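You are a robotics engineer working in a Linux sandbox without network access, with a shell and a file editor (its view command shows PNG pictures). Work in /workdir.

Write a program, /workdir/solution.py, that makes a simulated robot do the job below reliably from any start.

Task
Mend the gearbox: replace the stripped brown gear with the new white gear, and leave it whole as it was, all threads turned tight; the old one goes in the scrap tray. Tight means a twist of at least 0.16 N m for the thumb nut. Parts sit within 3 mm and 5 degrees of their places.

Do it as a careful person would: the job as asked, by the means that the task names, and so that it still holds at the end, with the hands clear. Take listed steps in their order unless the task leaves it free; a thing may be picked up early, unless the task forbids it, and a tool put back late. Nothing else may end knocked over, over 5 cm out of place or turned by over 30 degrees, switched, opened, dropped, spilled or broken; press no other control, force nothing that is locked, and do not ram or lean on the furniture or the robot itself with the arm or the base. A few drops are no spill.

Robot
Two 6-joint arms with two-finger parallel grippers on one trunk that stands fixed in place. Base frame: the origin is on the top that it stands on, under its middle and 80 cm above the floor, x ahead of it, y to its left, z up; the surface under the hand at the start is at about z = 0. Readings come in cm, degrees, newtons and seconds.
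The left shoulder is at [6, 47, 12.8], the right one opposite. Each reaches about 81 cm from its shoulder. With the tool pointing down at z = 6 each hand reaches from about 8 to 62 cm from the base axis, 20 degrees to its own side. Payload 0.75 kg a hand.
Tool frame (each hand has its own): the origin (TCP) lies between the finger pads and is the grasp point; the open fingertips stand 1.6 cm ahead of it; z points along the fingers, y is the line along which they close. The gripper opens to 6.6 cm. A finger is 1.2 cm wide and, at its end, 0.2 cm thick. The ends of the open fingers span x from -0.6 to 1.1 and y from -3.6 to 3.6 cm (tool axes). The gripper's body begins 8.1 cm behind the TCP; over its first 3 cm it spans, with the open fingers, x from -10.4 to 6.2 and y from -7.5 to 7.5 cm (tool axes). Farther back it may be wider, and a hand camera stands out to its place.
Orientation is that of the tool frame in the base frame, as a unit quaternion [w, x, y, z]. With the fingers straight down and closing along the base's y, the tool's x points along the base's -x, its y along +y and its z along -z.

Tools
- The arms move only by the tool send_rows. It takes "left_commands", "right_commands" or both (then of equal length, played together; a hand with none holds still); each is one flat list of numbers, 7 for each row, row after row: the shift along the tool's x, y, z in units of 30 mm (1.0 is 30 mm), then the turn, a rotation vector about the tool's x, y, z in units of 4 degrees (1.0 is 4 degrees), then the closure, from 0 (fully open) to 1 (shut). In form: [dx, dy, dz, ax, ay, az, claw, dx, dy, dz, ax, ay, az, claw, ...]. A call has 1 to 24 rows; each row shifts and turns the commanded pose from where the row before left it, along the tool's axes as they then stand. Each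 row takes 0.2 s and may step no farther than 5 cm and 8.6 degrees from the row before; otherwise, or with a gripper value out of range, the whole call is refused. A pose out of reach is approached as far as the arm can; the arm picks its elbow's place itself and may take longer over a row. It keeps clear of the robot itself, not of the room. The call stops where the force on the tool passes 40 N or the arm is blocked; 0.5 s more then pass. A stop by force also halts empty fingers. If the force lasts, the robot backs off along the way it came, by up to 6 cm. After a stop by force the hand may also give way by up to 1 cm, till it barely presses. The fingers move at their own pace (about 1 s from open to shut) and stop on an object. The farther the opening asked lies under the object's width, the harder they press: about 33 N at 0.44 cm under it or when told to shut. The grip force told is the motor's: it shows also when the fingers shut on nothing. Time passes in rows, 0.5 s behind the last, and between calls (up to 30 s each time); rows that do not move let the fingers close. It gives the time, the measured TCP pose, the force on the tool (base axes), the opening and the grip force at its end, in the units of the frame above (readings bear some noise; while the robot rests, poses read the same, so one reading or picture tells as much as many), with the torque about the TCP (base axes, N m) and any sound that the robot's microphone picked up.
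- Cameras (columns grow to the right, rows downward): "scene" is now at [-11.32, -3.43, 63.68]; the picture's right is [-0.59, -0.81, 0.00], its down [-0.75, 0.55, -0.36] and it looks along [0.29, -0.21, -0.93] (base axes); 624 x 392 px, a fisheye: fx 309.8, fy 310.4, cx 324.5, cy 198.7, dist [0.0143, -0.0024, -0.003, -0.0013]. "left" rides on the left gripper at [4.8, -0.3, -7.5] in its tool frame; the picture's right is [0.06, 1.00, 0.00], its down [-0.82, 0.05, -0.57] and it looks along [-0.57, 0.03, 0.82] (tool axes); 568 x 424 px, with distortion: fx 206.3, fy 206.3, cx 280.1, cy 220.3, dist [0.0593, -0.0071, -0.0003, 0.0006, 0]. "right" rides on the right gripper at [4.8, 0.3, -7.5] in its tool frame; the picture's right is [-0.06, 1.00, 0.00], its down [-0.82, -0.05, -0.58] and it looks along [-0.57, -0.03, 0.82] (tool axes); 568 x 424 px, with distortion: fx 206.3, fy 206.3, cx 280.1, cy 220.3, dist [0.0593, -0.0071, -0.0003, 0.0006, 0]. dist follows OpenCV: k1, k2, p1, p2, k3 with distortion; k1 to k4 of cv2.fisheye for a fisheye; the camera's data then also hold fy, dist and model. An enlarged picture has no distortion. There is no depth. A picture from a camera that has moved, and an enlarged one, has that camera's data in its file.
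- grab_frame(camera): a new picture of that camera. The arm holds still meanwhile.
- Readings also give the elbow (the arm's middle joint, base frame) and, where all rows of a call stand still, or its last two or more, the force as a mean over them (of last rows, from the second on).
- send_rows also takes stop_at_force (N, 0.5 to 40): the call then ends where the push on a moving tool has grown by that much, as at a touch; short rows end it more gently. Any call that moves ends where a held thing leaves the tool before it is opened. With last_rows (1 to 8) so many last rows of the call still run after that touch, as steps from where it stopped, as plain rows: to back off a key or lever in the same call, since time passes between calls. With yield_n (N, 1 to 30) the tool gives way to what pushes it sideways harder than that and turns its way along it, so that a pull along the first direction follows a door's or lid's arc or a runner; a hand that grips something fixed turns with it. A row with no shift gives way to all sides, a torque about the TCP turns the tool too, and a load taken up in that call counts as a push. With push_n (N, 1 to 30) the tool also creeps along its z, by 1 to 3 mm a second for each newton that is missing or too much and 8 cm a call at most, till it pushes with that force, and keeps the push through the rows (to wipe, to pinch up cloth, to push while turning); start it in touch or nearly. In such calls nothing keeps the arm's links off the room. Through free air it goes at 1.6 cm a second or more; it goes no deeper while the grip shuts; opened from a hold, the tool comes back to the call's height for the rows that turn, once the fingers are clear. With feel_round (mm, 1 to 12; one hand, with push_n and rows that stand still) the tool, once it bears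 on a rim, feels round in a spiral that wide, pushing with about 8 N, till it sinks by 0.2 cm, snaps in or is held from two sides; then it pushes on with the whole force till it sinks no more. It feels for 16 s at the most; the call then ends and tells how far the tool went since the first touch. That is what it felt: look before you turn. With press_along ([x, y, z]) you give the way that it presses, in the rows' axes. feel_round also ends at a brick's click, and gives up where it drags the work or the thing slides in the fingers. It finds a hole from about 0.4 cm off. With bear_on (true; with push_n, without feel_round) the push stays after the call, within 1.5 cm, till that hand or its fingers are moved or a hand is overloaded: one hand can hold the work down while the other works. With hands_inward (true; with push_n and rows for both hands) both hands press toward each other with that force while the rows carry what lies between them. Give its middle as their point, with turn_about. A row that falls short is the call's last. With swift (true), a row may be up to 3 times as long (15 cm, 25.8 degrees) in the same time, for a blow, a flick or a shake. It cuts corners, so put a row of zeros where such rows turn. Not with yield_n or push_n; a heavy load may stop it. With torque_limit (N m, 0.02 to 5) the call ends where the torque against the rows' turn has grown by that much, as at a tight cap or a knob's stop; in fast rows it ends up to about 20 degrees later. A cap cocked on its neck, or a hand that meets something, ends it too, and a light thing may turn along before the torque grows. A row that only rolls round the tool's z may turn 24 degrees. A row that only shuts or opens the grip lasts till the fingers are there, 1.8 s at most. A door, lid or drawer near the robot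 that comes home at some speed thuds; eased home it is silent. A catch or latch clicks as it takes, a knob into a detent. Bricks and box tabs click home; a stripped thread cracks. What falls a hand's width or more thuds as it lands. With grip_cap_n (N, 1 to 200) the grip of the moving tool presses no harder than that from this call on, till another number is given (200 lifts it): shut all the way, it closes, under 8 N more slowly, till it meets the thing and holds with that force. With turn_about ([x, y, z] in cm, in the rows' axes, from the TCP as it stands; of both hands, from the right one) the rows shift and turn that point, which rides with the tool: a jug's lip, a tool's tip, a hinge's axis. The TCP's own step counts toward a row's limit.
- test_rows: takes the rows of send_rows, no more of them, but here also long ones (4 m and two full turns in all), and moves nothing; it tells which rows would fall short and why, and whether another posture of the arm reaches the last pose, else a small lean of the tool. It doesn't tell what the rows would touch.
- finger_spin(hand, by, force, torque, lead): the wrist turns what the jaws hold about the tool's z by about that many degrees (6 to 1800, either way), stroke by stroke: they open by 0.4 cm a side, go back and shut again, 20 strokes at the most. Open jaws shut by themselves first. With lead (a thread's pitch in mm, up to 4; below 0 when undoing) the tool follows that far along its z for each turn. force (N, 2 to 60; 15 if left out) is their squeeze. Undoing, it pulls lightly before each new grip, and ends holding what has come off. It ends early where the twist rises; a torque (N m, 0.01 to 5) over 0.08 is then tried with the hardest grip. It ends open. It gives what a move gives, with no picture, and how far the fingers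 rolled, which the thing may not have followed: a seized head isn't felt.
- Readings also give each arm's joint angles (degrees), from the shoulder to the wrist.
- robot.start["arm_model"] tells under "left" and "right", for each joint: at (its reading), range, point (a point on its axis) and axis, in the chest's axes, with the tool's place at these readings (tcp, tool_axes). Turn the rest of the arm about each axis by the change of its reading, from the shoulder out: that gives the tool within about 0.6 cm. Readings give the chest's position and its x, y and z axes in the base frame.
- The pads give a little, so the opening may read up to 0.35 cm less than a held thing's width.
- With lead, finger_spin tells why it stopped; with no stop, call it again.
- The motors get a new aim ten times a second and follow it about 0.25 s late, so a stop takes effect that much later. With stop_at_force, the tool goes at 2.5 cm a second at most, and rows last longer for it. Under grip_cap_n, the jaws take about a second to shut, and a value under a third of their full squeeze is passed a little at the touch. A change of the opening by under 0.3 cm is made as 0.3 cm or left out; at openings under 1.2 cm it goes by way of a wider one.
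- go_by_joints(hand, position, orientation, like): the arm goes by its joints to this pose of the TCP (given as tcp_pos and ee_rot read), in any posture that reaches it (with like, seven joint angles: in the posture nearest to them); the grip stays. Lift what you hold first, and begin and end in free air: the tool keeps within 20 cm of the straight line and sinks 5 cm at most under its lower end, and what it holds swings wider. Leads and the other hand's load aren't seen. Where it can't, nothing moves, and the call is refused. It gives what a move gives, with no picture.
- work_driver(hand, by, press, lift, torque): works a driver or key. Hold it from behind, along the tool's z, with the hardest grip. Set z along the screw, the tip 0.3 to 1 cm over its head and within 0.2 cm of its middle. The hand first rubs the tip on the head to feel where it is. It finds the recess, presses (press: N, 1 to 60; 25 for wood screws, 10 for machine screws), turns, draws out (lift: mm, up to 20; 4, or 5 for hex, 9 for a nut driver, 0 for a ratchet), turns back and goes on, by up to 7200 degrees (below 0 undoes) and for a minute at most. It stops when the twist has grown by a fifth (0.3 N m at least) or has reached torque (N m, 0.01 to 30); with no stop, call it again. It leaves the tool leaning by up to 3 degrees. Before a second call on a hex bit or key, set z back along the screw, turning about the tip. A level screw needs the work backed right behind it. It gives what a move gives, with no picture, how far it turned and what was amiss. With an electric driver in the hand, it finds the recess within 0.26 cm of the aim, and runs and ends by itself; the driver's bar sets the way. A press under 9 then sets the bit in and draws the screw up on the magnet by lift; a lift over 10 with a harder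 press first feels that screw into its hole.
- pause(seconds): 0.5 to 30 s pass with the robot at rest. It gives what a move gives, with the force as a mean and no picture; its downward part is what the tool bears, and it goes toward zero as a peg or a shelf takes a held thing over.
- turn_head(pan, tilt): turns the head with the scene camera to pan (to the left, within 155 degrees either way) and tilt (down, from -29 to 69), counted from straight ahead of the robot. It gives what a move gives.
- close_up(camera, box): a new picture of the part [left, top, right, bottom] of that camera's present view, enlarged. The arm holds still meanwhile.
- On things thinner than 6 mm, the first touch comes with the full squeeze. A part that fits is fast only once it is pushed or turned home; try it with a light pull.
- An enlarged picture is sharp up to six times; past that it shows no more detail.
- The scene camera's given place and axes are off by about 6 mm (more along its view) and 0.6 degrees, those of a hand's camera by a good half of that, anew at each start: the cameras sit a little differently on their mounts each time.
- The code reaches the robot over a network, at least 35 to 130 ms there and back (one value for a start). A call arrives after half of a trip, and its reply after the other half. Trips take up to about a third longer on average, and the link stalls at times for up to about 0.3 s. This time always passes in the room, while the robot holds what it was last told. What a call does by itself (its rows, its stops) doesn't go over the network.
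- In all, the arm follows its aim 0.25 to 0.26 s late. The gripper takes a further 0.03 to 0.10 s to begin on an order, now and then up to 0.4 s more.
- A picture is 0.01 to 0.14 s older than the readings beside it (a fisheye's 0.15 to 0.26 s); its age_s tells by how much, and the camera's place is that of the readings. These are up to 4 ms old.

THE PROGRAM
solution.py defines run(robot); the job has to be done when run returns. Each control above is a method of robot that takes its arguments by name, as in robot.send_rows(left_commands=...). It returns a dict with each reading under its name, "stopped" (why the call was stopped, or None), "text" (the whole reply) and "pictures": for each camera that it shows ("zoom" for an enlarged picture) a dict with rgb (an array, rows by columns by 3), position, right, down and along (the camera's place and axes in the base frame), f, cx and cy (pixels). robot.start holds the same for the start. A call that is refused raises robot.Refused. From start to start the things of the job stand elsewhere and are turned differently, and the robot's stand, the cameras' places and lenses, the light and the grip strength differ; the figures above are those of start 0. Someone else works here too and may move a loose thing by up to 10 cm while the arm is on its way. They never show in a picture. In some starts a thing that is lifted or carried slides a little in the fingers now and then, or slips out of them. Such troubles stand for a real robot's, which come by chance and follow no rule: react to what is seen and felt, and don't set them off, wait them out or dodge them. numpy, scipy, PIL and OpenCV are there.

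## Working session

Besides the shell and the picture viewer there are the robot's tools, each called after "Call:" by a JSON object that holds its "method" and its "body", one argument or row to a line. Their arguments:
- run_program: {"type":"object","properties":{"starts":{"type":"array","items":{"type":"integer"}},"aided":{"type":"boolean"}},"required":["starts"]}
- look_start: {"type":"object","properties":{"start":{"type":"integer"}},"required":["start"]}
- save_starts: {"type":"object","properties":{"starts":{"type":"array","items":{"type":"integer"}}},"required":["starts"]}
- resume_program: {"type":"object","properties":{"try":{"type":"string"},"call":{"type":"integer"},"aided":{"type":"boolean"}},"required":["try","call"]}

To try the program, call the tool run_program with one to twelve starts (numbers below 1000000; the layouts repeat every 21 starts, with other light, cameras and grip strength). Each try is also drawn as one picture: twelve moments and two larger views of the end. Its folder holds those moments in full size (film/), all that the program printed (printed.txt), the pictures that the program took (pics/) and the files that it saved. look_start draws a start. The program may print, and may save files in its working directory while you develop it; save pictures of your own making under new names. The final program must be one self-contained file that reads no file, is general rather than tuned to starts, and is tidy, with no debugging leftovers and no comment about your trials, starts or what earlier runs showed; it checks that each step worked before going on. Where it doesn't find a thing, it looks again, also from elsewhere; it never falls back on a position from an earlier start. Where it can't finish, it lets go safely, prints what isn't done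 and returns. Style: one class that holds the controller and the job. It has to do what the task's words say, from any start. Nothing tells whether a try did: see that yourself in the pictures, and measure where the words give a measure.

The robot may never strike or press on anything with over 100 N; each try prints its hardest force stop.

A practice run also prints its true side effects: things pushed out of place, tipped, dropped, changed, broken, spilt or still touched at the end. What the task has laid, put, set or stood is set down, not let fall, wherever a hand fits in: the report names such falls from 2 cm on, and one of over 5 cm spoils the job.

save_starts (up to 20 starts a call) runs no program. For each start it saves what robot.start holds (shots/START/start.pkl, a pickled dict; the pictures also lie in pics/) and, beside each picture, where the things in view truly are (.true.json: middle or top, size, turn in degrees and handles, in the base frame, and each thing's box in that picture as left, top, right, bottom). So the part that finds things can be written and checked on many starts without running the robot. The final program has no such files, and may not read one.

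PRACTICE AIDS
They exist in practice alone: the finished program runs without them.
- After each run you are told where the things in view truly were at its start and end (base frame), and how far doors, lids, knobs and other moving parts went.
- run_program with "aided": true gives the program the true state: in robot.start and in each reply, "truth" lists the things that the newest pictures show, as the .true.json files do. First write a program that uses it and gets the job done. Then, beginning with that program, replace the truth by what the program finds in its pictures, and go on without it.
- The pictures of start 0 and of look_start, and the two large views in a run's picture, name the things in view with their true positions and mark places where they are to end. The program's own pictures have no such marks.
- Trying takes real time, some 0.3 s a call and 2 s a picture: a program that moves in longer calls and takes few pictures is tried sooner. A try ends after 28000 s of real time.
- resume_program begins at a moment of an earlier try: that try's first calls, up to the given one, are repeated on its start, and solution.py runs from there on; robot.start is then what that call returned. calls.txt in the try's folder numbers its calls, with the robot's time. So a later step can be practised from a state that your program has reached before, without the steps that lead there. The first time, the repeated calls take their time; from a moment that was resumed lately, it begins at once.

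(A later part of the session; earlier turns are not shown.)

```bash
cd /workdir && cat src/d_job.py
```

```text
    # ------------------------------------------------------------ handling

    def engage(self, *poses):
        """Readies the hand that best reaches these poses, with the other out of its way."""
        def strain(hand):
            reach = self.stretch(hand, *poses)
            return reach - 8 * (hand not in self.parked and reach < 49)
        hand = min(SIDE, key=strain)
        for other in SIDE:
            if other != hand:
                self.park(other)
        if hand not in self.calibrated:
            self.calibrate(hand)
        return hand

    def calibrate(self, hand):
        """Finds the camera's true place on the hand from the fingers, seen over bare bench."""
        self.grip(hand, 6.6)
        for x, y, yaw in ((20, 28, 0), (20, 16, -60), (8, 20, -90)):
            spot = self.free_spot((0, 6), upright(x, y * SIDE[hand]), [hand])
            self.travel(hand, spot @ pointing_down(0, 0, 6, yaw * DEG * SIDE[hand]) @ upright(2))
            tips = carry(inv(self.pose[hand + " camera"]), [[2.5, 4.6, 1.6], [2.5, -4.6, 1.6], [-1, 0, -1.5]])
            if all(self.measure(hand, self.picture(hand, box), "fingers", 0.85)
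                   for box in (None, self.box_round(hand, tips))):
                self.calibrated.add(hand)
                return
        raise RuntimeError(f"the {hand} fingers aren't seen clearly")

    def along_gearbox(self, hand, x, height):
        """The gripping pose over the gearbox's middle line that rolls the wrist least."""
        options = [gripping(self.pose["gearbox"] @ upright(x), height, yaw) for yaw in (0, np.pi)]
        return min(options, key=lambda pose: abs(self.roll_at(hand, pose)))

    def overview(self, hand, x):
        """Measures the gearbox as a whole, unless the hand knows well where it is."""
        self.grip(hand, OPEN)
        if self.vagueness(hand, "gearbox") > 0.5:
            self.travel(hand, self.along_gearbox(hand, x / 3, 14))
            self.see(hand, "gearbox")

    def inspect(self, hand, x):
        """Measures the gearbox from over the place x."""
        self.overview(hand, x)
        self.travel(hand, self.along_gearbox(hand, x, 10))
        self.see(hand, "gearbox")

    def clasp(self, hand, name):
        """Shuts the fingers on a part; one that they miss on the gearbox is sought on the bench."""
        if not 1.9 < self.grip(hand, 0) < 2.6:
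            if self.place[name] == "gearbox":
                self.missed.add(name)
                self.leave(name)
            raise RuntimeError(f"the fingers missed the {name}")
        self.missed.discard(name)

    def take(self, hand, name):
        """Grips a part and notes how it sits between the fingers, which centre it."""
        self.clasp(hand, name)
        pose, tool = self.where(name), self.tool(hand)
        turn = wrap(yaw_of(tool) - yaw_of(pose))
        held = inv(tool) @ pose @ upright(yaw=turn - wrap(turn, THINGS[name]["period"]))
        held[1:3, 3] = 0, min(held[2, 3], THINGS[name]["hold"] + 0.3)
        self.pose[name], self.place[name] = held, hand
        self.doubt(name, [0.1, 0.04, 0.08], [0.5, 0.7, 4 if name in NUTS else 1.5])

    def draw(self, hand, name):
        """Takes a part on the gearbox and draws it up off its pins; tells whether it came."""
        start, height = self.tool(hand), THINGS[name]["pins"] + 0.8 - self.where(name)[2, 3]
        self.take(hand, name)
        if self.ease(hand, upright(z=height) @ start, 0.25) < min(1.1, height / 2):
            return True
        self.go(hand, start, pace=0.3)
        self.place[name] = "gearbox"
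        return False

    def lift_off(self, name):
        x, z = THINGS[name]["seat"]
        hand = self.engage(self.where(name))
        self.inspect(hand, x)
        if name == "brown gear":
            self.read_mesh(hand)
        goal = self.along_gearbox(hand, x, z + THINGS[name]["hold"])
        self.settle(hand, upright(z=2) @ goal, 0.15)
        if self.ease(hand, goal, 0.4) < 0.3:
            self.settle(hand, goal, 0.1, 4)
        if not self.draw(hand, name):
            raise RuntimeError(f"the {name} doesn't come off")

    def read_mesh(self, hand):
        """Notes how the brown gear's teeth stand, for the white gear to go in the same way."""
        pic, view = self.picture(hand), self.view(hand, "gearbox")[0] @ upright(AXLES[1], 0, 2.3)
        turns = np.arange(-7.5, 7.5, 0.5) * DEG
        _, score, turn = search([(pic, view)], GEAR_FACE, (-0.1, -0.1, 0.1, 0.1), turns, 20)
        self.mesh = turn.flat[score.argmax()]

    def pick_up(self, hand, name, ways=None):
        """Takes a part from the bench; ways are the hand's turns against it to choose from."""
        hold = THINGS[name]["hold"]
        ways = ways or np.arange(7.5, 360, 15) * DEG
        goal = self.easiest(hand, [gripping(self.pose[name], hold, way) for way in ways], name)
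        yaw = yaw_of(goal)

        def over(height):
            way = yaw - yaw_of(self.pose[name])
            return gripping(self.pose[name], hold + height, way - wrap(way, np.pi) * (name == "bar"))

        self.grip(hand, OPEN)
        self.travel(hand, over(8))
        self.see(hand, name)
        self.go(hand, over(2.5), pace=1.5)
        self.see(hand, name)
        self.settle(hand, over(1.6), 0.15, 4)
        if self.ease(hand, over(0), 0.4) > 0.4:
            raise RuntimeError(f"the fingers meet something at the {name}")
        self.settle(hand, over(0), 0.1, 4)
        self.take(hand, name)

    def carrying(self, hand, pose, height=0.0):
        """The tool's pose that holds its part this high over the pose."""
        return upright(z=height) @ pose @ inv(self.pose[self.held(hand)])

    def set_down(self, hand, spot, place="table"):
        """Lowers the held part onto a spot of the bench or of the tray, and lets go."""
        name = self.held(hand)
        ways = (0, np.pi) if name == "bar" else np.arange(24) * 15 * DEG
        goals = [self.carrying(hand, spot @ upright(yaw=way)) for way in ways]
        goal = self.easiest(hand, goals, place)
        self.travel(hand, upright(z=3) @ goal)
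        if self.ease(hand, upright(z=0.7) @ goal, 0.4) > 0.7:
            raise RuntimeError(f"the {name} meets something on its way down")
        self.ease(hand, upright(z=-0.1) @ goal)
        self.leave(name, place)
        self.grip(hand, OPEN)
        self.go(hand, upright(z=3) @ self.tool(hand), pace=1)
        self.see(hand, name)

    def put_aside(self, hand, hands=None):
        name = self.held(hand)
        self.set_down(hand, self.free_spot(THINGS[name]["span"], self.where(name), hands or [hand]))

    def fetch(self, name, target, ways=lambda hand: None):
        """Gets a part into a hand that reaches the target, by way of the bench's middle if need be."""
        for _ in range(3):
            hand = self.place[name]
            if hand not in SIDE:
                direct = min(self.stretch(hand, self.pose[name], target) for hand in SIDE) < REACH
                hand = self.engage(self.pose[name], target) if direct else self.engage(self.pose[name])
                if direct and name != "brown gear":
                    self.overview(hand, THINGS[name]["seat"][0])
                self.pick_up(hand, name, ways(hand))
            if self.stretch(hand, target) < REACH + 1:
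                return hand
            self.put_aside(hand, SIDE)
        raise RuntimeError(f"no hand can bring the {name} to its place")

    def seating(self, hand, name, height):
        """The tool's pose that holds its part over its seat, with its underside at this height."""
        seat, thing = self.pose["gearbox"] @ self.seat(name), THINGS[name]
        way = yaw_of(self.along_gearbox(hand, thing["seat"][0], 0)) - yaw_of(seat)
        seat = seat @ upright(yaw=(way - wrap(way, thing["period"])) * (name != "bar"))
        return self.carrying(hand, seat, height - seat[2, 3])

    def height_on_gearbox(self, name):
        return (inv(self.pose["gearbox"]) @ self.where(name))[2, 3]

    def thread_on(self, hand, name):
        """Brings the held part over its pins and eases it down till it has sunk onto them."""
        top = THINGS[name]["pins"]
        for x, y in ((0, 0), (0, 0), (0, 0), (0.15, 0), (-0.15, 0), (0, 0.15), (0, -0.15)):
            self.travel(hand, self.seating(hand, name, CLEAR) @ upright(THINGS[name]["aside"]))
            self.see(hand, "gearbox")
            self.go(hand, self.seating(hand, name, CLEAR), self.seating(hand, name, top + 0.7), pace=1)
            self.look(hand, "gearbox")
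            self.see(hand, name)
            self.settle(hand, self.seating(hand, name, top + 0.3) @ upright(x, y), 0.06, 8)
            self.ease(hand, self.seating(hand, name, top - 1) @ upright(x, y), 0.12)
            if self.height_on_gearbox(name) < top - 0.32:
                return
            self.ease(hand, self.seating(hand, name, top + 0.8), 0.3)
        raise RuntimeError(f"the {name} doesn't go over its pins")

    def send_home(self, hand, name):
        """Lowers a part down its pins, turning or shifting it a little where it catches."""
        home = THINGS[name]["seat"][1]
        for k in (0, 1, -1, 2, -2, 3, -3, 4, -4):
            shift = upright(0.05 * np.sign(k), 0.03 * (k % 3 - 1) * (k != 0))
            nudge = shift if name == "bar" else upright(yaw=k * 2.5 * DEG)
            goal = self.seating(hand, name, home - 0.3) @ upright(PAD) @ nudge @ upright(-PAD)
            if k:
                self.go(hand, upright(z=self.tool(hand)[2, 3] - goal[2, 3] + 0.05) @ goal, pace=0.3)
            self.ease(hand, goal, 0.15)
            if self.height_on_gearbox(name) < home + 0.35:
                return
        raise RuntimeError(f"the {name} doesn't go home")

    # ------------------------------------------------------------ nuts

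    def wind(self, hand, name, roll, lifts, pace=21 * DEG, **options):
        """Rolls the wrist to this angle round a nut's axis, going from one lift to the other."""
        axis, path = self.where(name), [self.joints(hand)]
        yaw, turn = yaw_of(inv(axis) @ self.tool(hand)), roll - self.roll(hand)
        n = int(abs(turn) / pace) + 1
        for t in np.arange(1, n + 1) / n:
            height = NUT["hold"] + np.interp(t, (0, 1), lifts)
            path.append(self.inverse(hand, gripping(axis, height, yaw + t * turn), path[-1]))
        through = self.follow(hand, path[1:], swift=True, **options)
        if np.linalg.norm(carry(inv(axis) @ self.tool(hand), [PAD, 0, 0])[:2]) > 1.2:
            raise RuntimeError(f"the hand was pushed off the {name}")
        return through

    def grip_nut(self, hand, name, roll):
        """Opens, rolls the wrist to this angle well over the bar, and grips the nut on its stud."""
        def centred(lift=0.0):
            return gripping(self.where(name), NUT["hold"] + lift, yaw_of(inv(self.where(name)) @ self.tool(hand)))

        lift = THREAD + 0.3 - self.rise[name]
        self.grip(hand, OPEN)
        self.settle(hand, centred(lift), 0.3, 3)
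        self.wind(hand, name, roll, (lift, lift))
        self.doubt("gearbox", [0.04, 0.04, 0], [0, 0, 0.2], afresh=False)
        self.look(hand, "gearbox")
        self.settle(hand, centred(), 0.08, 4)
        self.clasp(hand, name)

    def stroke(self, hand, name, roll, **options):
        """Turns the gripped nut, following its thread; tells whether the stroke ran to its end."""
        start = self.roll(hand)

        def rise_at(roll):
            return np.clip(self.rise[name] + PITCH * (roll - start) / (2 * np.pi), 0, THREAD)

        through = self.wind(hand, name, roll, (0, rise_at(roll) - self.rise[name]), **options)
        self.rise[name] = rise_at(self.roll(hand))
        if self.now[hand + "_grip_width"] < 1.9:
            raise RuntimeError(f"the fingers slid off the {name}")
        return through

    def unscrew(self, name):
        hand = self.engage(self.where(name))
        self.inspect(hand, THINGS[name]["seat"][0])
        for _ in range(12):
            self.grip_nut(hand, name, -ROLL)
            self.stroke(hand, name, ROLL)
            if self.rise[name] > THREAD - 0.02 and self.draw(hand, name):
                return
        raise RuntimeError(f"the {name} doesn't come off")

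    def tighten(self, hand, name):
        """Turns a seated nut on in small steps; tells whether the twist has come up."""
        twist = 0
        for _ in range(12):
            self.stroke(hand, name, self.roll(hand) - np.clip(40 * (TWIST - twist), 2.5, 5) * DEG)
            twist = max(twist, self.now[hand + "_wrist_torque"][2])
            if twist >= TWIST:
                break
        return twist > 0.8 * TWIST

    def screw_down(self, name):
        """Runs a nut down its stud, slowly near the end, and tightens it with a fresh grip."""
        hand = self.engage(self.where(name))
        self.inspect(hand, THINGS[name]["seat"][0])
        seated = False
        for _ in range(14):
            self.grip_nut(hand, name, ROLL)
            if seated and self.tighten(hand, name):
                self.grip(hand, OPEN)
                return
            pace = 21 * DEG if self.rise[name] > 1.3 * PITCH else 7 * DEG
            seated = not self.stroke(hand, name, -ROLL, pace=pace, torque_limit=0.12)
        raise RuntimeError(f"the {name} doesn't get tight")

    # ------------------------------------------------------------ the job

    def prepare(self, _):
        for hand in SIDE:
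            self.withdraw(hand)
        self.survey()

    def take_off(self, name):
        if self.place[name] == "gearbox":
            (self.unscrew if name in NUTS else self.lift_off)(name)
            self.put_aside(self.place[name])

    def scrap(self, name):
        if self.place[name] == "gearbox":
            self.lift_off(name)
        hand = self.fetch(name, self.pose["tray"])
        over = [self.carrying(hand, self.pose["tray"] @ upright(yaw=k * np.pi / 2), CLEAR + 3) for k in range(4)]
        self.travel(hand, self.easiest(hand, over, "tray"))
        self.see(hand, "tray")
        self.set_down(hand, self.pose["tray"] @ upright(z=0.4), "tray")

    def fit(self, name):
        """Puts the white gear or the bar in its seat."""
        def ways(hand):
            def roll(way):
                return max(abs(self.roll_at(hand, self.pose[thing] @ upright(yaw=way))) for thing in (name, "gearbox"))
            return [min((0, np.pi), key=roll)] if name == "bar" else None

        if self.place[name] == "gearbox":
            self.lift_off(name)
        hand = self.fetch(name, self.pose["gearbox"] @ self.seat(name), ways)
        self.thread_on(hand, name)
        self.send_home(hand, name)
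        self.place[name] = "gearbox"
        self.grip(hand, OPEN)

    def fasten(self, name):
        if self.place[name] != "gearbox":
            hand = self.fetch(name, self.pose["gearbox"] @ self.seat(name))
            self.thread_on(hand, name)
            self.place[name], self.rise[name] = "gearbox", THREAD
            self.grip(hand, OPEN)
        self.screw_down(name)

    def finish(self, _):
        for hand in SIDE:
            if self.held(hand):
                self.put_aside(hand)
            self.grip(hand, OPEN)
            self.park(hand)

    def recover(self):
        """Frees the hands and looks at the bench afresh."""
        for hand in SIDE:
            if not self.held(hand):
                self.grip(hand, OPEN)
        self.survey()
        for hand in SIDE:
            if self.held(hand):
                self.put_aside(hand)

    def attempt(self, step, name):
        """Does a step, recovering and repeating it where it fails; tells whether it got done."""
        for tries in range(5):
            try:
                if tries and step != self.prepare:
                    self.recover()
                step(name)
                return True
            except (RuntimeError, np.linalg.LinAlgError, cv2.error, self.robot.Refused) as trouble:
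                print(f"Trouble: {trouble}.")
        return False

    def run(self):
        steps = [(self.prepare, "parts"), *((self.take_off, name) for name in (*NUTS, "bar")),
                 (self.scrap, "brown gear"), (self.fit, "white gear"), (self.fit, "bar"),
                 *((self.fasten, name) for name in NUTS), (self.finish, "job")]
        for i, (step, name) in enumerate(steps):
            if not self.attempt(step, name):
                left = ", ".join(f"{step.__name__} the {name}" for step, name in steps[i:])
                print(f"Not done: {left.replace('_', ' ')}.")
                self.attempt(self.finish, None)
                return
        print("The gearbox is mended.")
```

```bash
cd /workdir && ls dev src && cat mk.sh mkfinal.sh && diff runs/031_start108/solution.py final_v5.py | head -150; cat runs/031_start108/printed.txt | head -60; cat runs/031_start108/calls.txt | head -5
```

```text
dev:
base.py
core.py
dbg.py
dbg2.py
e1.py
e10.py
e11.py
e12.py
e13.py
e14.py
e15.py
e16.py
e17.py
e2.py
e3.py
e4.py
e5.py
e6.py
e7.py
e8.py
e9.py
ed.py
fit0.py
g1.py
g2.py
g3.py
g4.py
g5.py
kin.py
last.sh
mont.py
mounts.pkl
off.py
replay.py
res.pkl
s1.py
show.py
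survey.pkl
t1.py
t2.py
t3.py
t4.py
t5.py
t6.py
t7.py
vis0.py
x.py
y.py

src:
a_geometry.py
b_arm.py
c_sight.py
d_job.py
#!/bin/sh
cd /workdir; cat src/a_geometry.py src/b_arm.py src/c_sight.py src/d_job.py dev/dbg2.py dev/$1.py > solution.py; python3 -m py_compile solution.py
#!/bin/sh
cd /workdir
python3 - <<'PY'
import re
s=''.join(open('/workdir/src/'+f).read() for f in ('a_geometry.py','b_arm.py','c_sight.py','d_job.py'))
for a in ('        self.fitted(pic, view, step, edges_seen, expected, name, share)\n','    def fitted(self, *_):\n        pass\n\n','        print(f"{name} at {cells[best].round(1)}, match {score[best]:.2f}")\n'):
    assert s.count(a)==1,a
    s=s.replace(a,'')
s+='\n\ndef run(robot):\n    Mender(robot).run()\n'
open('/workdir/solution.py','w').write(s)
PY
python3 -m py_compile solution.py
155,158c155,159
< # search it in; match: the least score that counts as found; period: the turn after which
< # it looks the same; span: half length and radius of its footprint; seat: its x and z on
< # the gearbox; pins: the height of the pins it goes over; hold: the TCP's height over its
< # underside when gripped; aside: the hand's step from which it sees the gearbox's end.
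---
> # search it in; tint: its colour on the bench; match: the least score that counts as found;
> # broken: the share of its edges that may be missing; period: the turn after which it looks
> # the same; span: half length and radius of its footprint; seat: its x and z on the gearbox;
> # pins: the height of the pins it goes over; hold: the TCP's height over its underside when
> # gripped; aside: the hand's step from which it sees the gearbox's end.
165c166,167
<     "gearbox": dict(edges=np.vstack([edge(rim(10.5, 4, 0.82, 0.3), 1.97, 1, -1), edge(rim(10.45, 3.95, 0.8, 0.3), 0, 1, 1)]),
---
>     "gearbox": dict(edges=np.vstack([edge(rim(10.5, 4, 0.82, 0.3), 1.97, 1, -1),
>                                      edge(rim(10.45, 3.95, 0.8, 0.3), 0, 1, 1)]),
176c178
<     "brown gear": dict(GEAR, edges=np.vstack([silhouette(TEETH, 0, 1), BORE]), tint="brown", match=0.2),
---
>     "brown gear": dict(GEAR, edges=np.vstack([silhouette(TEETH, 0, 1), BORE]), tint="brown", match=0.2, broken=0.2),
301,309c303,311
< JOINTS = [0, 1, 3, 4, 5, 6]
< FRICTION = np.array([0.28, 0.33, 0.4, 0.09, 0.09, 0.2]) * DEG
< ROLL = 164 * DEG
< REACH = 54
< PAD = 0.35
< OPEN = 3.8
< CLEAR = 8.8
< BENCH = (-10, -42, 38, 42)
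< TWIST = 0.36
---
> JOINTS = [0, 1, 3, 4, 5, 6]  # the readings that belong to real joints
> FRICTION = np.array([0.28, 0.33, 0.4, 0.09, 0.09, 0.2]) * DEG  # how far each trails its aim
> ROLL = 164 * DEG  # the wrist's range, either way
> REACH = 54  # the farthest from its shoulder that a hand works
> PAD = 0.35  # the pads' middle, along the tool's x
> OPEN = 3.8  # an opening that clears every part's grip
> CLEAR = 8.8  # a height that clears the gearbox
> BENCH = (-10, -42, 38, 42)  # the window in which things are sought
> TWIST = 0.36  # N m as read: twice what counts as tight, plus the wrist's friction
608c610
<         if name == "gearbox" == self.place["bar"]:
---
>         if name == "gearbox" and self.place["bar"] == "gearbox":
612,613c614,615
<     def measure(self, hand, pic, name, enough=0.55):
<         """Fits a thing's edges in a hand's picture and learns from the fit, if it is good."""
---
>     def measure(self, hand, pic, name, enough):
>         """Fits a thing's edges in a hand's picture and learns from the fit, if it meets enough of them."""
653d654
<         self.fitted(pic, view, step, edges_seen, expected, name, share)
659,661d659
<     def fitted(self, *_):
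<         pass
< 
683a682
>         enough = 0.55 * (1 - THINGS[name].get("broken", 0))
685c684
<             return self.measure(hand, self.picture(hand), name)
---
>             return self.measure(hand, self.picture(hand), name, enough)
688c687,688
<         return min(box[2] - box[0], box[3] - box[1]) > 20 and self.measure(hand, self.picture(hand, box), name)
---
>         in_view = min(box[2] - box[0], box[3] - box[1]) > 20
>         return in_view and self.measure(hand, self.picture(hand, box), name, enough)
759c759,760
<         return sample(image.astype(np.float32), 2 * (np.atleast_3d(points.T).T.reshape(-1, points.shape[-2], 2) - BENCH[:2]))
---
>         """The values that a plan of the bench has at these points."""
>         return sample(image.astype(np.float32), 2 * (points.reshape(-1, points.shape[-2], 2) - BENCH[:2]))
766c767
<         if name == "gearbox" == self.place["bar"]:
---
>         if name == "gearbox" and self.place["bar"] == "gearbox":
780d780
<         print(f"{name} at {cells[best].round(1)}, match {score[best]:.2f}")
836,838c836,838
<     def easiest(self, hand, poses, name=None):
<         """Of these tool poses over the bench, the one that best suits the wrist, leaves the
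<         fingers room, and turns the hand's long side away from the mast."""
---
>     def easiest(self, hand, poses, target):
>         """Of these tool poses over a target, the one that best suits the wrist, keeps the
>         fingers off other things, and turns the hand's long side away from the mast."""
842c842
<             fingers = self.room(carry(pose, [[PAD, 2.8, 0], [PAD, -2.8, 0]])[:, :2], name or "").min()
---
>             fingers = self.room(carry(pose, [[PAD, 2.8, 0], [PAD, -2.8, 0]])[:, :2], target).min()
972c972,973
<         goal = self.easiest(hand, [self.carrying(hand, spot @ upright(yaw=way)) for way in ways], "tray" * (place == "tray"))
---
>         goals = [self.carrying(hand, spot @ upright(yaw=way)) for way in ways]
>         goal = self.easiest(hand, goals, place)
1031c1032,1033
<             nudge = upright(0.05 * np.sign(k), 0.03 * (k % 3 - 1) * (k != 0)) if name == "bar" else upright(yaw=k * 2.5 * DEG)
---
>             shift = upright(0.05 * np.sign(k), 0.03 * (k % 3 - 1) * (k != 0))
>             nudge = shift if name == "bar" else upright(yaw=k * 2.5 * DEG)
1195c1197,1198
<                 print("Not done:", ", ".join(f"{step.__name__} {name}" for step, name in steps[i:]))
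---
>                 left = ", ".join(f"{step.__name__} the {name}" for step, name in steps[i:])
>                 print(f"Not done: {left.replace('_', ' ')}.")
1200,1265d1202
< import pickle, os, traceback, sys
< np.set_printoptions(precision=2, suppress=True, linewidth=200)
< LOG=open('dev.txt','w',buffering=1)
< def note(*a,**k): __import__('builtins').print(*a,**k,file=LOG)
< def print(*a,**k):
<     note(*a)
<     if not str(a[0]).endswith(tuple('0123456789')) : __import__('builtins').print(*a)
< class Dev(Mender):
<     log=[]; chatty=False
<     def __init__(self,robot,state=None,later=None):
<         self.ncall=0
<         if state:
<             self.robot=robot; self.now=dict(robot.start); d=pickle.load(open('/workdir/runs/'+state,'rb')); robot.start['pictures']=d.pop('pics'); self.__dict__.update(d)
<             if later:
<                 d=pickle.load(open('/workdir/runs/'+later,'rb'))[0]; d.pop('now'); self.__dict__.update(d)
<             self.__dict__.setdefault('found',set(THINGS))
<         else: super().__init__(robot)
<     def keep(self,tag=''):
<         d={k:v for k,v in self.__dict__.items() if k not in('robot','now')}; d['pics']=self.robot.start['pictures']
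<         pickle.dump(d,open('state_%d.pkl'%self.ncall,'wb')); note('KEPT',tag,self.ncall,'t',self.now['t'])
<     def call(self,name,**k):
<         r=super().call(name,**k); self.ncall+=1
<         self.log.append((name,k,{a:b for a,b in r.items() if a!='pictures'}))
<         extra=[l for l in r['text'].split('\n') if not l.startswith(('t:','left','right','chest','head','taken')) and 'times; it has' not in l]
<         if r['stopped'] or extra: note('  >>',self.ncall,name,(' | '.join(extra) or r['stopped'])[:130])
<         return r
<     def state(self):
<         d={k:v for k,v in self.__dict__.items() if k not in('robot','clearance')}; d['now']={k:v for k,v in self.now.items() if k!='pictures'}; return d
<     def measure(self,hand,pic,name,*a):
<         pickle.dump((self.state(),hand,pic,name),open('m_%03d.pkl'%self.ncall,'wb'))
<         return super().measure(hand,pic,name,*a)
<     def find(self,name,shots):
<         f='f_%03d.pkl'%self.ncall
<         if not os.path.exists(f): pickle.dump((self.state(),shots),open(f,'wb'))
<         r=super().find(name,shots); self.tr(name.split()[-1]); return r
<     def fitted(self,pic,view,step,edges_seen,expected,name,share):
<         view=view@motion(step); edges=edges_seen(view)
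<         note('[%d] %-10s n %3d share %.2f surprise %.1f'%(self.ncall,name,len(edges),share,np.sqrt(step@np.linalg.solve(expected,step))),step/np.repeat([1,DEG],3))
<         im=np.ascontiguousarray(pic['rgb'][...,::-1]); im=cv2.resize(im,None,fx=1.5,fy=1.5,interpolation=cv2.INTER_CUBIC)
<         for u in (project(pic,carry(view,edges[:,:3]))+.5)*1.5-.5: cv2.circle(im,(int(u[0]*16),int(u[1]*16)),18,(255,0,255),-1,cv2.LINE_AA,4)
<         cv2.imwrite('fit_%03d_%s.jpg'%(self.ncall,name.replace(' ','_')),im)
<     def ease(self,hand,goal,*a):
<         n=self.ncall; r=super().ease(hand,goal,*a); m=self.tool(hand)[:3,3]-goal[:3,3]
<         note('[%d] ease'%self.ncall,self.held(hand),'to z %.2f'%goal[2,3],'left',m,'calls',self.ncall-n,'F',self.now[hand+'_force']); return r
first nut left 2:-0.13 4:-0.12 8:-0.09 10:-0.11 12:-0.04 15:-0.05 18:-0.08 20:-0.10 23:-0.04 25:-0.07 27:-0.10 30:-0.10 32:-0.06 35:-0.06 45:-0.07 54:-0.06 65:-0.05 74:-0.06 84:-0.05 94:-0.07 104:-0.05 114:-0.06 .
second nut right 2:-0.07 5:-0.08 7:-0.07 10:-0.09 13:-0.02 15:-0.04 18:-0.06 21:-0.06 23:-0.06 25:-0.10 28:-0.03 30:-0.07 33:-0.04 36:-0.02 46:-0.05 56:0.01 65:-0.06 76:-0.05 85:-0.04 95:-0.03 105:-0.03 114:-0.07 .
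1 2.4 s send_rows
2 4.0 s send_rows
3 7.8 s send_rows
4 9.4 s send_rows
5 11.0 s turn_head
```

```bash
cd /workdir && sed -n 330,440p runs/032_start242/calls.txt | cut -c1-200 | paste - - - -
```

```text
330 451.5 s send_rows	331 452.3 s send_rows	332 456.1 s send_rows	333 456.1 s grab_frame
334 457.8 s send_rows	335 458.8 s send_rows	336 459.9 s send_rows	337 465.1 s send_rows
338 466.1 s send_rows	339 466.9 s send_rows	340 470.7 s send_rows	341 470.7 s grab_frame
342 472.1 s send_rows	343 472.9 s send_rows	344 473.6 s send_rows	345 474.6 s send_rows
346 475.6 s send_rows	347 479.4 s send_rows	348 480.5 s send_rows	349 481.3 s send_rows
350 482.1 s send_rows	351 485.9 s send_rows	352 486.1 s grab_frame	353 487.7 s send_rows
354 488.4 s send_rows	355 489.6 s send_rows	356 494.7 s send_rows	357 495.7 s send_rows
358 496.6 s send_rows	359 497.4 s send_rows	360 501.2 s send_rows	361 501.3 s grab_frame
362 503.1 s send_rows	363 503.9 s send_rows	364 505.1 s send_rows	365 514.9 s send_rows
366 520.1 s send_rows	367 521.1 s send_rows	368 522.0 s send_rows	369 522.8 s send_rows
370 523.6 s send_rows	371 527.4 s send_rows	372 527.5 s grab_frame	373 529.0 s send_rows
374 529.7 s send_rows	375 530.7 s send_rows	376 535.8 s send_rows	377 536.8 s send_rows
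378 537.8 s send_rows	379 538.5 s send_rows	380 539.9 s send_rows	381 540.0 s grab_frame
382 541.6 s send_rows	383 542.5 s send_rows	384 543.3 s send_rows	385 544.5 s send_rows
386 545.2 s send_rows	387 546.0 s send_rows	388 546.9 s send_rows	389 547.6 s send_rows
390 548.4 s send_rows	391 549.8 s send_rows	392 550.5 s send_rows	393 551.3 s send_rows
394 552.3 s send_rows	395 557.8 s send_rows	396 558.7 s send_rows	397 559.5 s send_rows
398 559.6 s close_up	399 561.0 s send_rows	400 561.1 s close_up	401 562.1 s send_rows
402 562.9 s send_rows	403 564.3 s send_rows	404 565.5 s send_rows	405 567.3 s send_rows
406 569.1 s send_rows	407 569.1 s grab_frame	408 570.9 s send_rows	409 570.9 s grab_frame
410 571.1 s close_up	411 571.9 s send_rows	412 574.3 s send_rows	413 575.7 s send_rows
414 577.1 s send_rows	415 577.9 s send_rows	416 578.8 s send_rows	417 578.9 s grab_frame
418 580.8 s send_rows	419 580.8 s grab_frame	420 581.0 s close_up	421 581.9 s send_rows
422 584.8 s send_rows	423 586.0 s send_rows	424 587.0 s send_rows	425 587.7 s send_rows
426 588.7 s send_rows	427 589.7 s send_rows	428 590.5 s send_rows	429 590.5 s grab_frame
430 591.4 s send_rows	431 592.6 s send_rows	432 594.6 s send_rows	433 594.6 s grab_frame
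434 595.5 s send_rows	435 596.6 s send_rows	436 600.4 s send_rows	437 601.4 s send_rows
438 602.2 s send_rows	439 606.0 s send_rows	440 606.0 s grab_frame	
```

```bash
cd /workdir && cat src/b_arm.py
```

```text
# ---------------------------------------------------------------- the robot

SIDE = {"left": 1, "right": -1}
JOINTS = [0, 1, 3, 4, 5, 6]  # the readings that belong to real joints
FRICTION = np.array([0.28, 0.33, 0.4, 0.09, 0.09, 0.2]) * DEG  # how far each trails its aim
ROLL = 164 * DEG  # the wrist's range, either way
REACH = 54  # the farthest from its shoulder that a hand works
PAD = 0.35  # the pads' middle, along the tool's x
OPEN = 3.8  # an opening that clears every part's grip
CLEAR = 8.8  # a height that clears the gearbox
BENCH = (-10, -42, 38, 42)  # the window in which things are sought
TWIST = 0.36  # N m as read: twice what counts as tight, plus the wrist's friction


def gripping(pose, height, yaw=0.0):
    """The tool's pose with the middle of its pads on the pose's z axis."""
    return pose @ pointing_down(0, 0, height, yaw) @ upright(-PAD)


class Mender:
    """The controller and the job. One Kalman filter holds the errors of the joint readings
    and of the cameras' mounts, and the poses of the things. A step that fails raises
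    RuntimeError; the job then clears the hands, looks again and repeats it."""

    def __init__(self, robot):
        self.robot = robot
        self.now = dict(robot.start)
        self.model = robot.start["arm_model"]
        self.chest = robot.start["chest position"]
        self.offset = {hand: np.zeros(6) for hand in SIDE}
        self.lag = {hand: np.zeros(6) for hand in SIDE}
        self.claw = {hand: 0.0 for hand in SIDE}
        self.calibrated, self.parked, self.found, self.missed = set(), set(), set(), set()
        self.pose = {name: np.eye(4) for name in THINGS}
        self.place = dict.fromkeys(THINGS, "gearbox") | dict.fromkeys(("gearbox", "tray", "white gear"), "table")
        self.rise = dict.fromkeys(THINGS, 0.0)
        self.vain = {name: [] for name in THINGS}
        self.mesh = 0.0
        self.clearance = None
        unknowns = [*SIDE, *(hand + " camera" for hand in SIDE), *THINGS]
        self.slot = {name: slice(6 * i, 6 * i + 6) for i, name in enumerate(unknowns)}
        self.spread = 1e-8 * np.eye(6 * len(unknowns))
        for hand in SIDE:
            self.pose[hand + " camera"] = inv(self.read_pose(hand)) @ camera_pose(robot.start["pictures"][hand])
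            self.doubt(hand, np.array([1.5, 1.2, 1.2]) * DEG, [2.2, 2.2, 3])
            self.doubt(hand + " camera", [0.25, 0.25, 0.45], 0.25)

    # ------------------------------------------------------------ arms

    def call(self, name, **arguments):
        reply = getattr(self.robot, name)(**arguments)
        self.now.update(reply)
        return reply

    def read_pose(self, hand):
        rotation = Rotation.from_quat(np.roll(self.now[hand + "_ee_rot"], -1))
        return frame(rotation.as_matrix(), self.now[hand + "_tcp_pos"])

    def forward(self, hand, joints):
        """The tool's pose at these joint angles, and its Jacobian."""
        model = self.model[hand]
        pose = frame(position=self.chest)
        axes, pivots = [], []
        for j, angle in zip(JOINTS, joints):
            axis, point = np.array(model["axis"][j]), np.array(model["point"][j])
            axes.append(pose[:3, :3] @ axis)
            pivots.append(carry(pose, point))
            turn = cv2.Rodrigues(axis / np.linalg.norm(axis) * (angle - model["at"][j] * DEG))[0]
            pose = pose @ frame(turn, point - turn @ point)
        left, _, right = np.linalg.svd(np.transpose(model["tool_axes"]))
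        pose = pose @ frame(left @ right, model["tcp"])
        return pose, np.vstack([np.cross(axes, pose[:3, 3] - pivots).T, np.transpose(axes)])

    def inverse(self, hand, pose, joints):
        """Joint angles near the given ones that bring the tool to the pose."""
        for _ in range(40):
            reached, jacobian = self.forward(hand, joints)
            miss = (reached[:3, :3] @ step_of(inv(reached) @ pose).reshape(2, 3).T).T.ravel()
            step = np.linalg.solve(jacobian, miss)
            joints = joints + step / max(1, 4 * abs(step).max())
            if abs(step).max() < 1e-5:
                return joints
        raise RuntimeError(f"the {hand} arm doesn't reach {pose[:3, 3].round(1)}")

    def joints(self, hand):
        """True joint angles, as far as the filter knows."""
        read = np.array(self.now[hand + "_joint angles"])[JOINTS] * DEG
        return self.inverse(hand, self.read_pose(hand), read) + self.offset[hand]

    def tool(self, hand):
        return self.forward(hand, self.joints(hand))[0]

    def bearing(self, hand, pose):
        """Level distance and direction from the shoulder to a pose."""
        x, y = pose[:2, 3] - self.model[hand]["point"][0][:2]
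        return np.hypot(x, y), np.arctan2(y, x)

    def stretch(self, hand, *poses):
        """How far the arm has to reach for the farthest of these poses."""
        return max(self.bearing(hand, pose)[0] for pose in poses)

    def roll(self, hand):
        """The wrist's roll, counterclockwise from above."""
        return SIDE[hand] * self.now[hand + "_joint angles"][6] * DEG

    def roll_at(self, hand, pose):
        return wrap(yaw_of(pose) - self.bearing(hand, pose)[1])

    def send(self, hand, rows, **options):
        """Plays rows; tells whether they ran to their end."""
        before = self.joints(hand)
        reply = self.call("send_rows", **{hand + "_commands": np.ravel(rows).tolist()}, **options)
        moved = min(abs(self.joints(hand) - before)[:5].max(), 30 * DEG)
        self.spread[self.slot[hand], self.slot[hand]] += np.eye(6) * ((0.03 * DEG) ** 2 + 0.002 * DEG * moved)
        self.parked.discard(hand)
        if reply["stopped"]:
            self.lag[hand] = np.zeros(6)
        name = self.held(hand)
        if name and self.now[hand + "_grip_width"] < 1:
            self.lose(name)
            raise RuntimeError(f"the {name} slipped out of the fingers")
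        return not reply["stopped"]

    def follow(self, hand, path, **options):
        """Takes the arm through these true joint angles, leading each joint by its friction."""
        start = self.joints(hand)
        last, lag = start, self.lag[hand]
        aim = self.forward(hand, start - self.offset[hand] + lag)[0]
        rows = []
        for joints in path:
            reach = self.stretch(hand, self.forward(hand, joints)[0])
            band = FRICTION * [1, max(1, reach / 18 - 0.8), 1, 1, 1, 1]
            lag = band * np.clip((joints - last) / (0.05 * DEG), -1, 1)
            pose = self.forward(hand, joints - self.offset[hand] + lag)[0]
            rows.append([*(step_of(inv(aim) @ pose) / np.repeat([3, 4 * DEG], 3)), self.claw[hand]])
            aim, last = pose, joints
        if not all(self.send(hand, rows[i:i + 24], **options) for i in range(0, len(rows), 24)):
            return False
        end = self.joints(hand)
        sliding = (end - start) * np.sign(lag) > 0.1 * DEG
        self.lag[hand] = np.where(sliding, lag, np.clip(lag + last - end, -band, band))
        return True

    def move(self, hand, *goals, pace=2.5, **options):
        """Goes in straight lines through the goals, pace cm a row, the wrist within its range."""
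        path = [self.joints(hand)]
        for goal in goals:
            start = self.forward(hand, path[-1])[0]
            turn = wrap(yaw_of(goal) - yaw_of(start))
            swing = wrap(self.bearing(hand, goal)[1] - self.bearing(hand, start)[1])
            roll = SIDE[hand] * (path[-1][5] - self.offset[hand][5]) + turn - swing
            turn += wrap(roll) - roll
            lean = step_of(inv(upright(yaw=turn) @ start) @ goal)[3:]
            shift = goal[:3, 3] - start[:3, 3]
            n = int(max(np.linalg.norm(shift), (abs(turn) + np.linalg.norm(lean)) / (2.6 * DEG)) / pace) + 1
            for t in np.arange(1, n + 1) / n:
                pose = upright(yaw=t * turn) @ start @ motion([0, 0, 0, *(t * lean)])
                pose[:3, 3] = start[:3, 3] + t * shift
                path.append(self.inverse(hand, pose, path[-1]))
        return self.follow(hand, path[1:], **options)

    def go(self, hand, *goals, pace=2.5):
        if not self.move(hand, *goals, pace=pace):
            raise RuntimeError(f"the {hand} arm was stopped on its way")

    def settle(self, hand, goal, within=0.05, tries=8):
        """Corrects the tool onto the goal; the wrist, which sticks least, does the last bit."""
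        for _ in range(tries):
            joints = self.joints(hand)
            pose, jacobian = self.forward(hand, joints)
            miss = goal[:3, 3] - pose[:3, 3]
            level = abs(miss[2]) < 0.12 and np.linalg.norm(step_of(inv(pose) @ goal)[3:]) < 0.7 * DEG
            turn = wrap(yaw_of(goal) - yaw_of(pose))
            if level and np.hypot(*miss[:2]) < within and abs(turn) < within / 10:
                return
            if level and np.hypot(*miss[:2]) < 0.18:
                step = np.r_[0, 0, 0, np.linalg.solve(jacobian[[0, 1, 5], 3:], [*miss[:2], turn])]
                self.follow(hand, [joints + 0.4 * step, joints + 0.8 * step])
            else:
                self.go(hand, goal, pace=0.8)

    def ease(self, hand, goal, pace=0.2):
        """Goes up or down to the goal till something resists; gives the height still to go."""
        for _ in range(3):
            before = self.tool(hand)[2, 3]
            through = self.move(hand, goal, pace=pace, stop_at_force=7)
            height = self.tool(hand)[2, 3]
            if through or abs(height - before) < 0.15 or abs(height - goal[2, 3]) < 0.15:
                break
        return abs(height - goal[2, 3])

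    def grip(self, hand, opening, **options):
        self.claw[hand] = 1 - opening / 6.6
        self.send(hand, [[0] * 6 + [self.claw[hand]]], **options)
        return self.now[hand + "_grip_width"]

    def travel(self, hand, goal):
        """Rises clear of the work, goes round the mast and comes down on the goal."""
        name = self.held(hand)
        height = CLEAR + (THINGS[name]["hold"] if name else 1.6)
        start = self.tool(hand)
        first, last = (upright(z=max(0, height - pose[2, 3])) @ pose for pose in (start, goal))
        if first[2, 3] - start[2, 3] > 0.5:
            self.go(hand, first, pace=1.5)
        run = (last - first)[:3, 3]
        t = -first[:2, 3] @ run[:2] / (run[:2] @ run[:2] + 1e-6)
        nearest = first[:3, 3] + t * run
        via = []
        if 0.1 < t < 0.9 and np.hypot(*nearest[:2]) < 14:
            angle = np.arctan2(nearest[1], abs(nearest[0]))
            via = [pointing_down(15 * np.cos(angle), 15 * np.sin(angle), nearest[2], 0)]
            roll = (1 - t) * self.roll(hand) + t * self.roll_at(hand, last)
            via[0] = via[0] @ upright(yaw=-roll - self.bearing(hand, via[0])[1])
        self.go(hand, *via, last)
        if last[2, 3] - goal[2, 3] > 0.3:
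            self.go(hand, goal, pace=1.5)

    def park(self, hand):
        """Takes a hand out of the other's way and out of the scene camera's view."""
        if hand not in self.parked:
            rest = pointing_down(23, 35 * SIDE[hand], 20, 0)
            self.travel(hand, rest)
            self.parked.add(hand)

    def withdraw(self, hand):
        """Lifts a hand from wherever it starts over the bench's tall things, and parks it."""
        start = self.tool(hand)
        if start[0, 3] > 30:
            reach, direction = self.bearing(hand, start)
            back = max(0, reach - 42)
            high = upright(-back * np.cos(direction), -back * np.sin(direction), max(0, 32 - start[2, 3])) @ start
            self.go(hand, high, pointing_down(23, 35 * SIDE[hand], 31, 0))
        self.park(hand)
```

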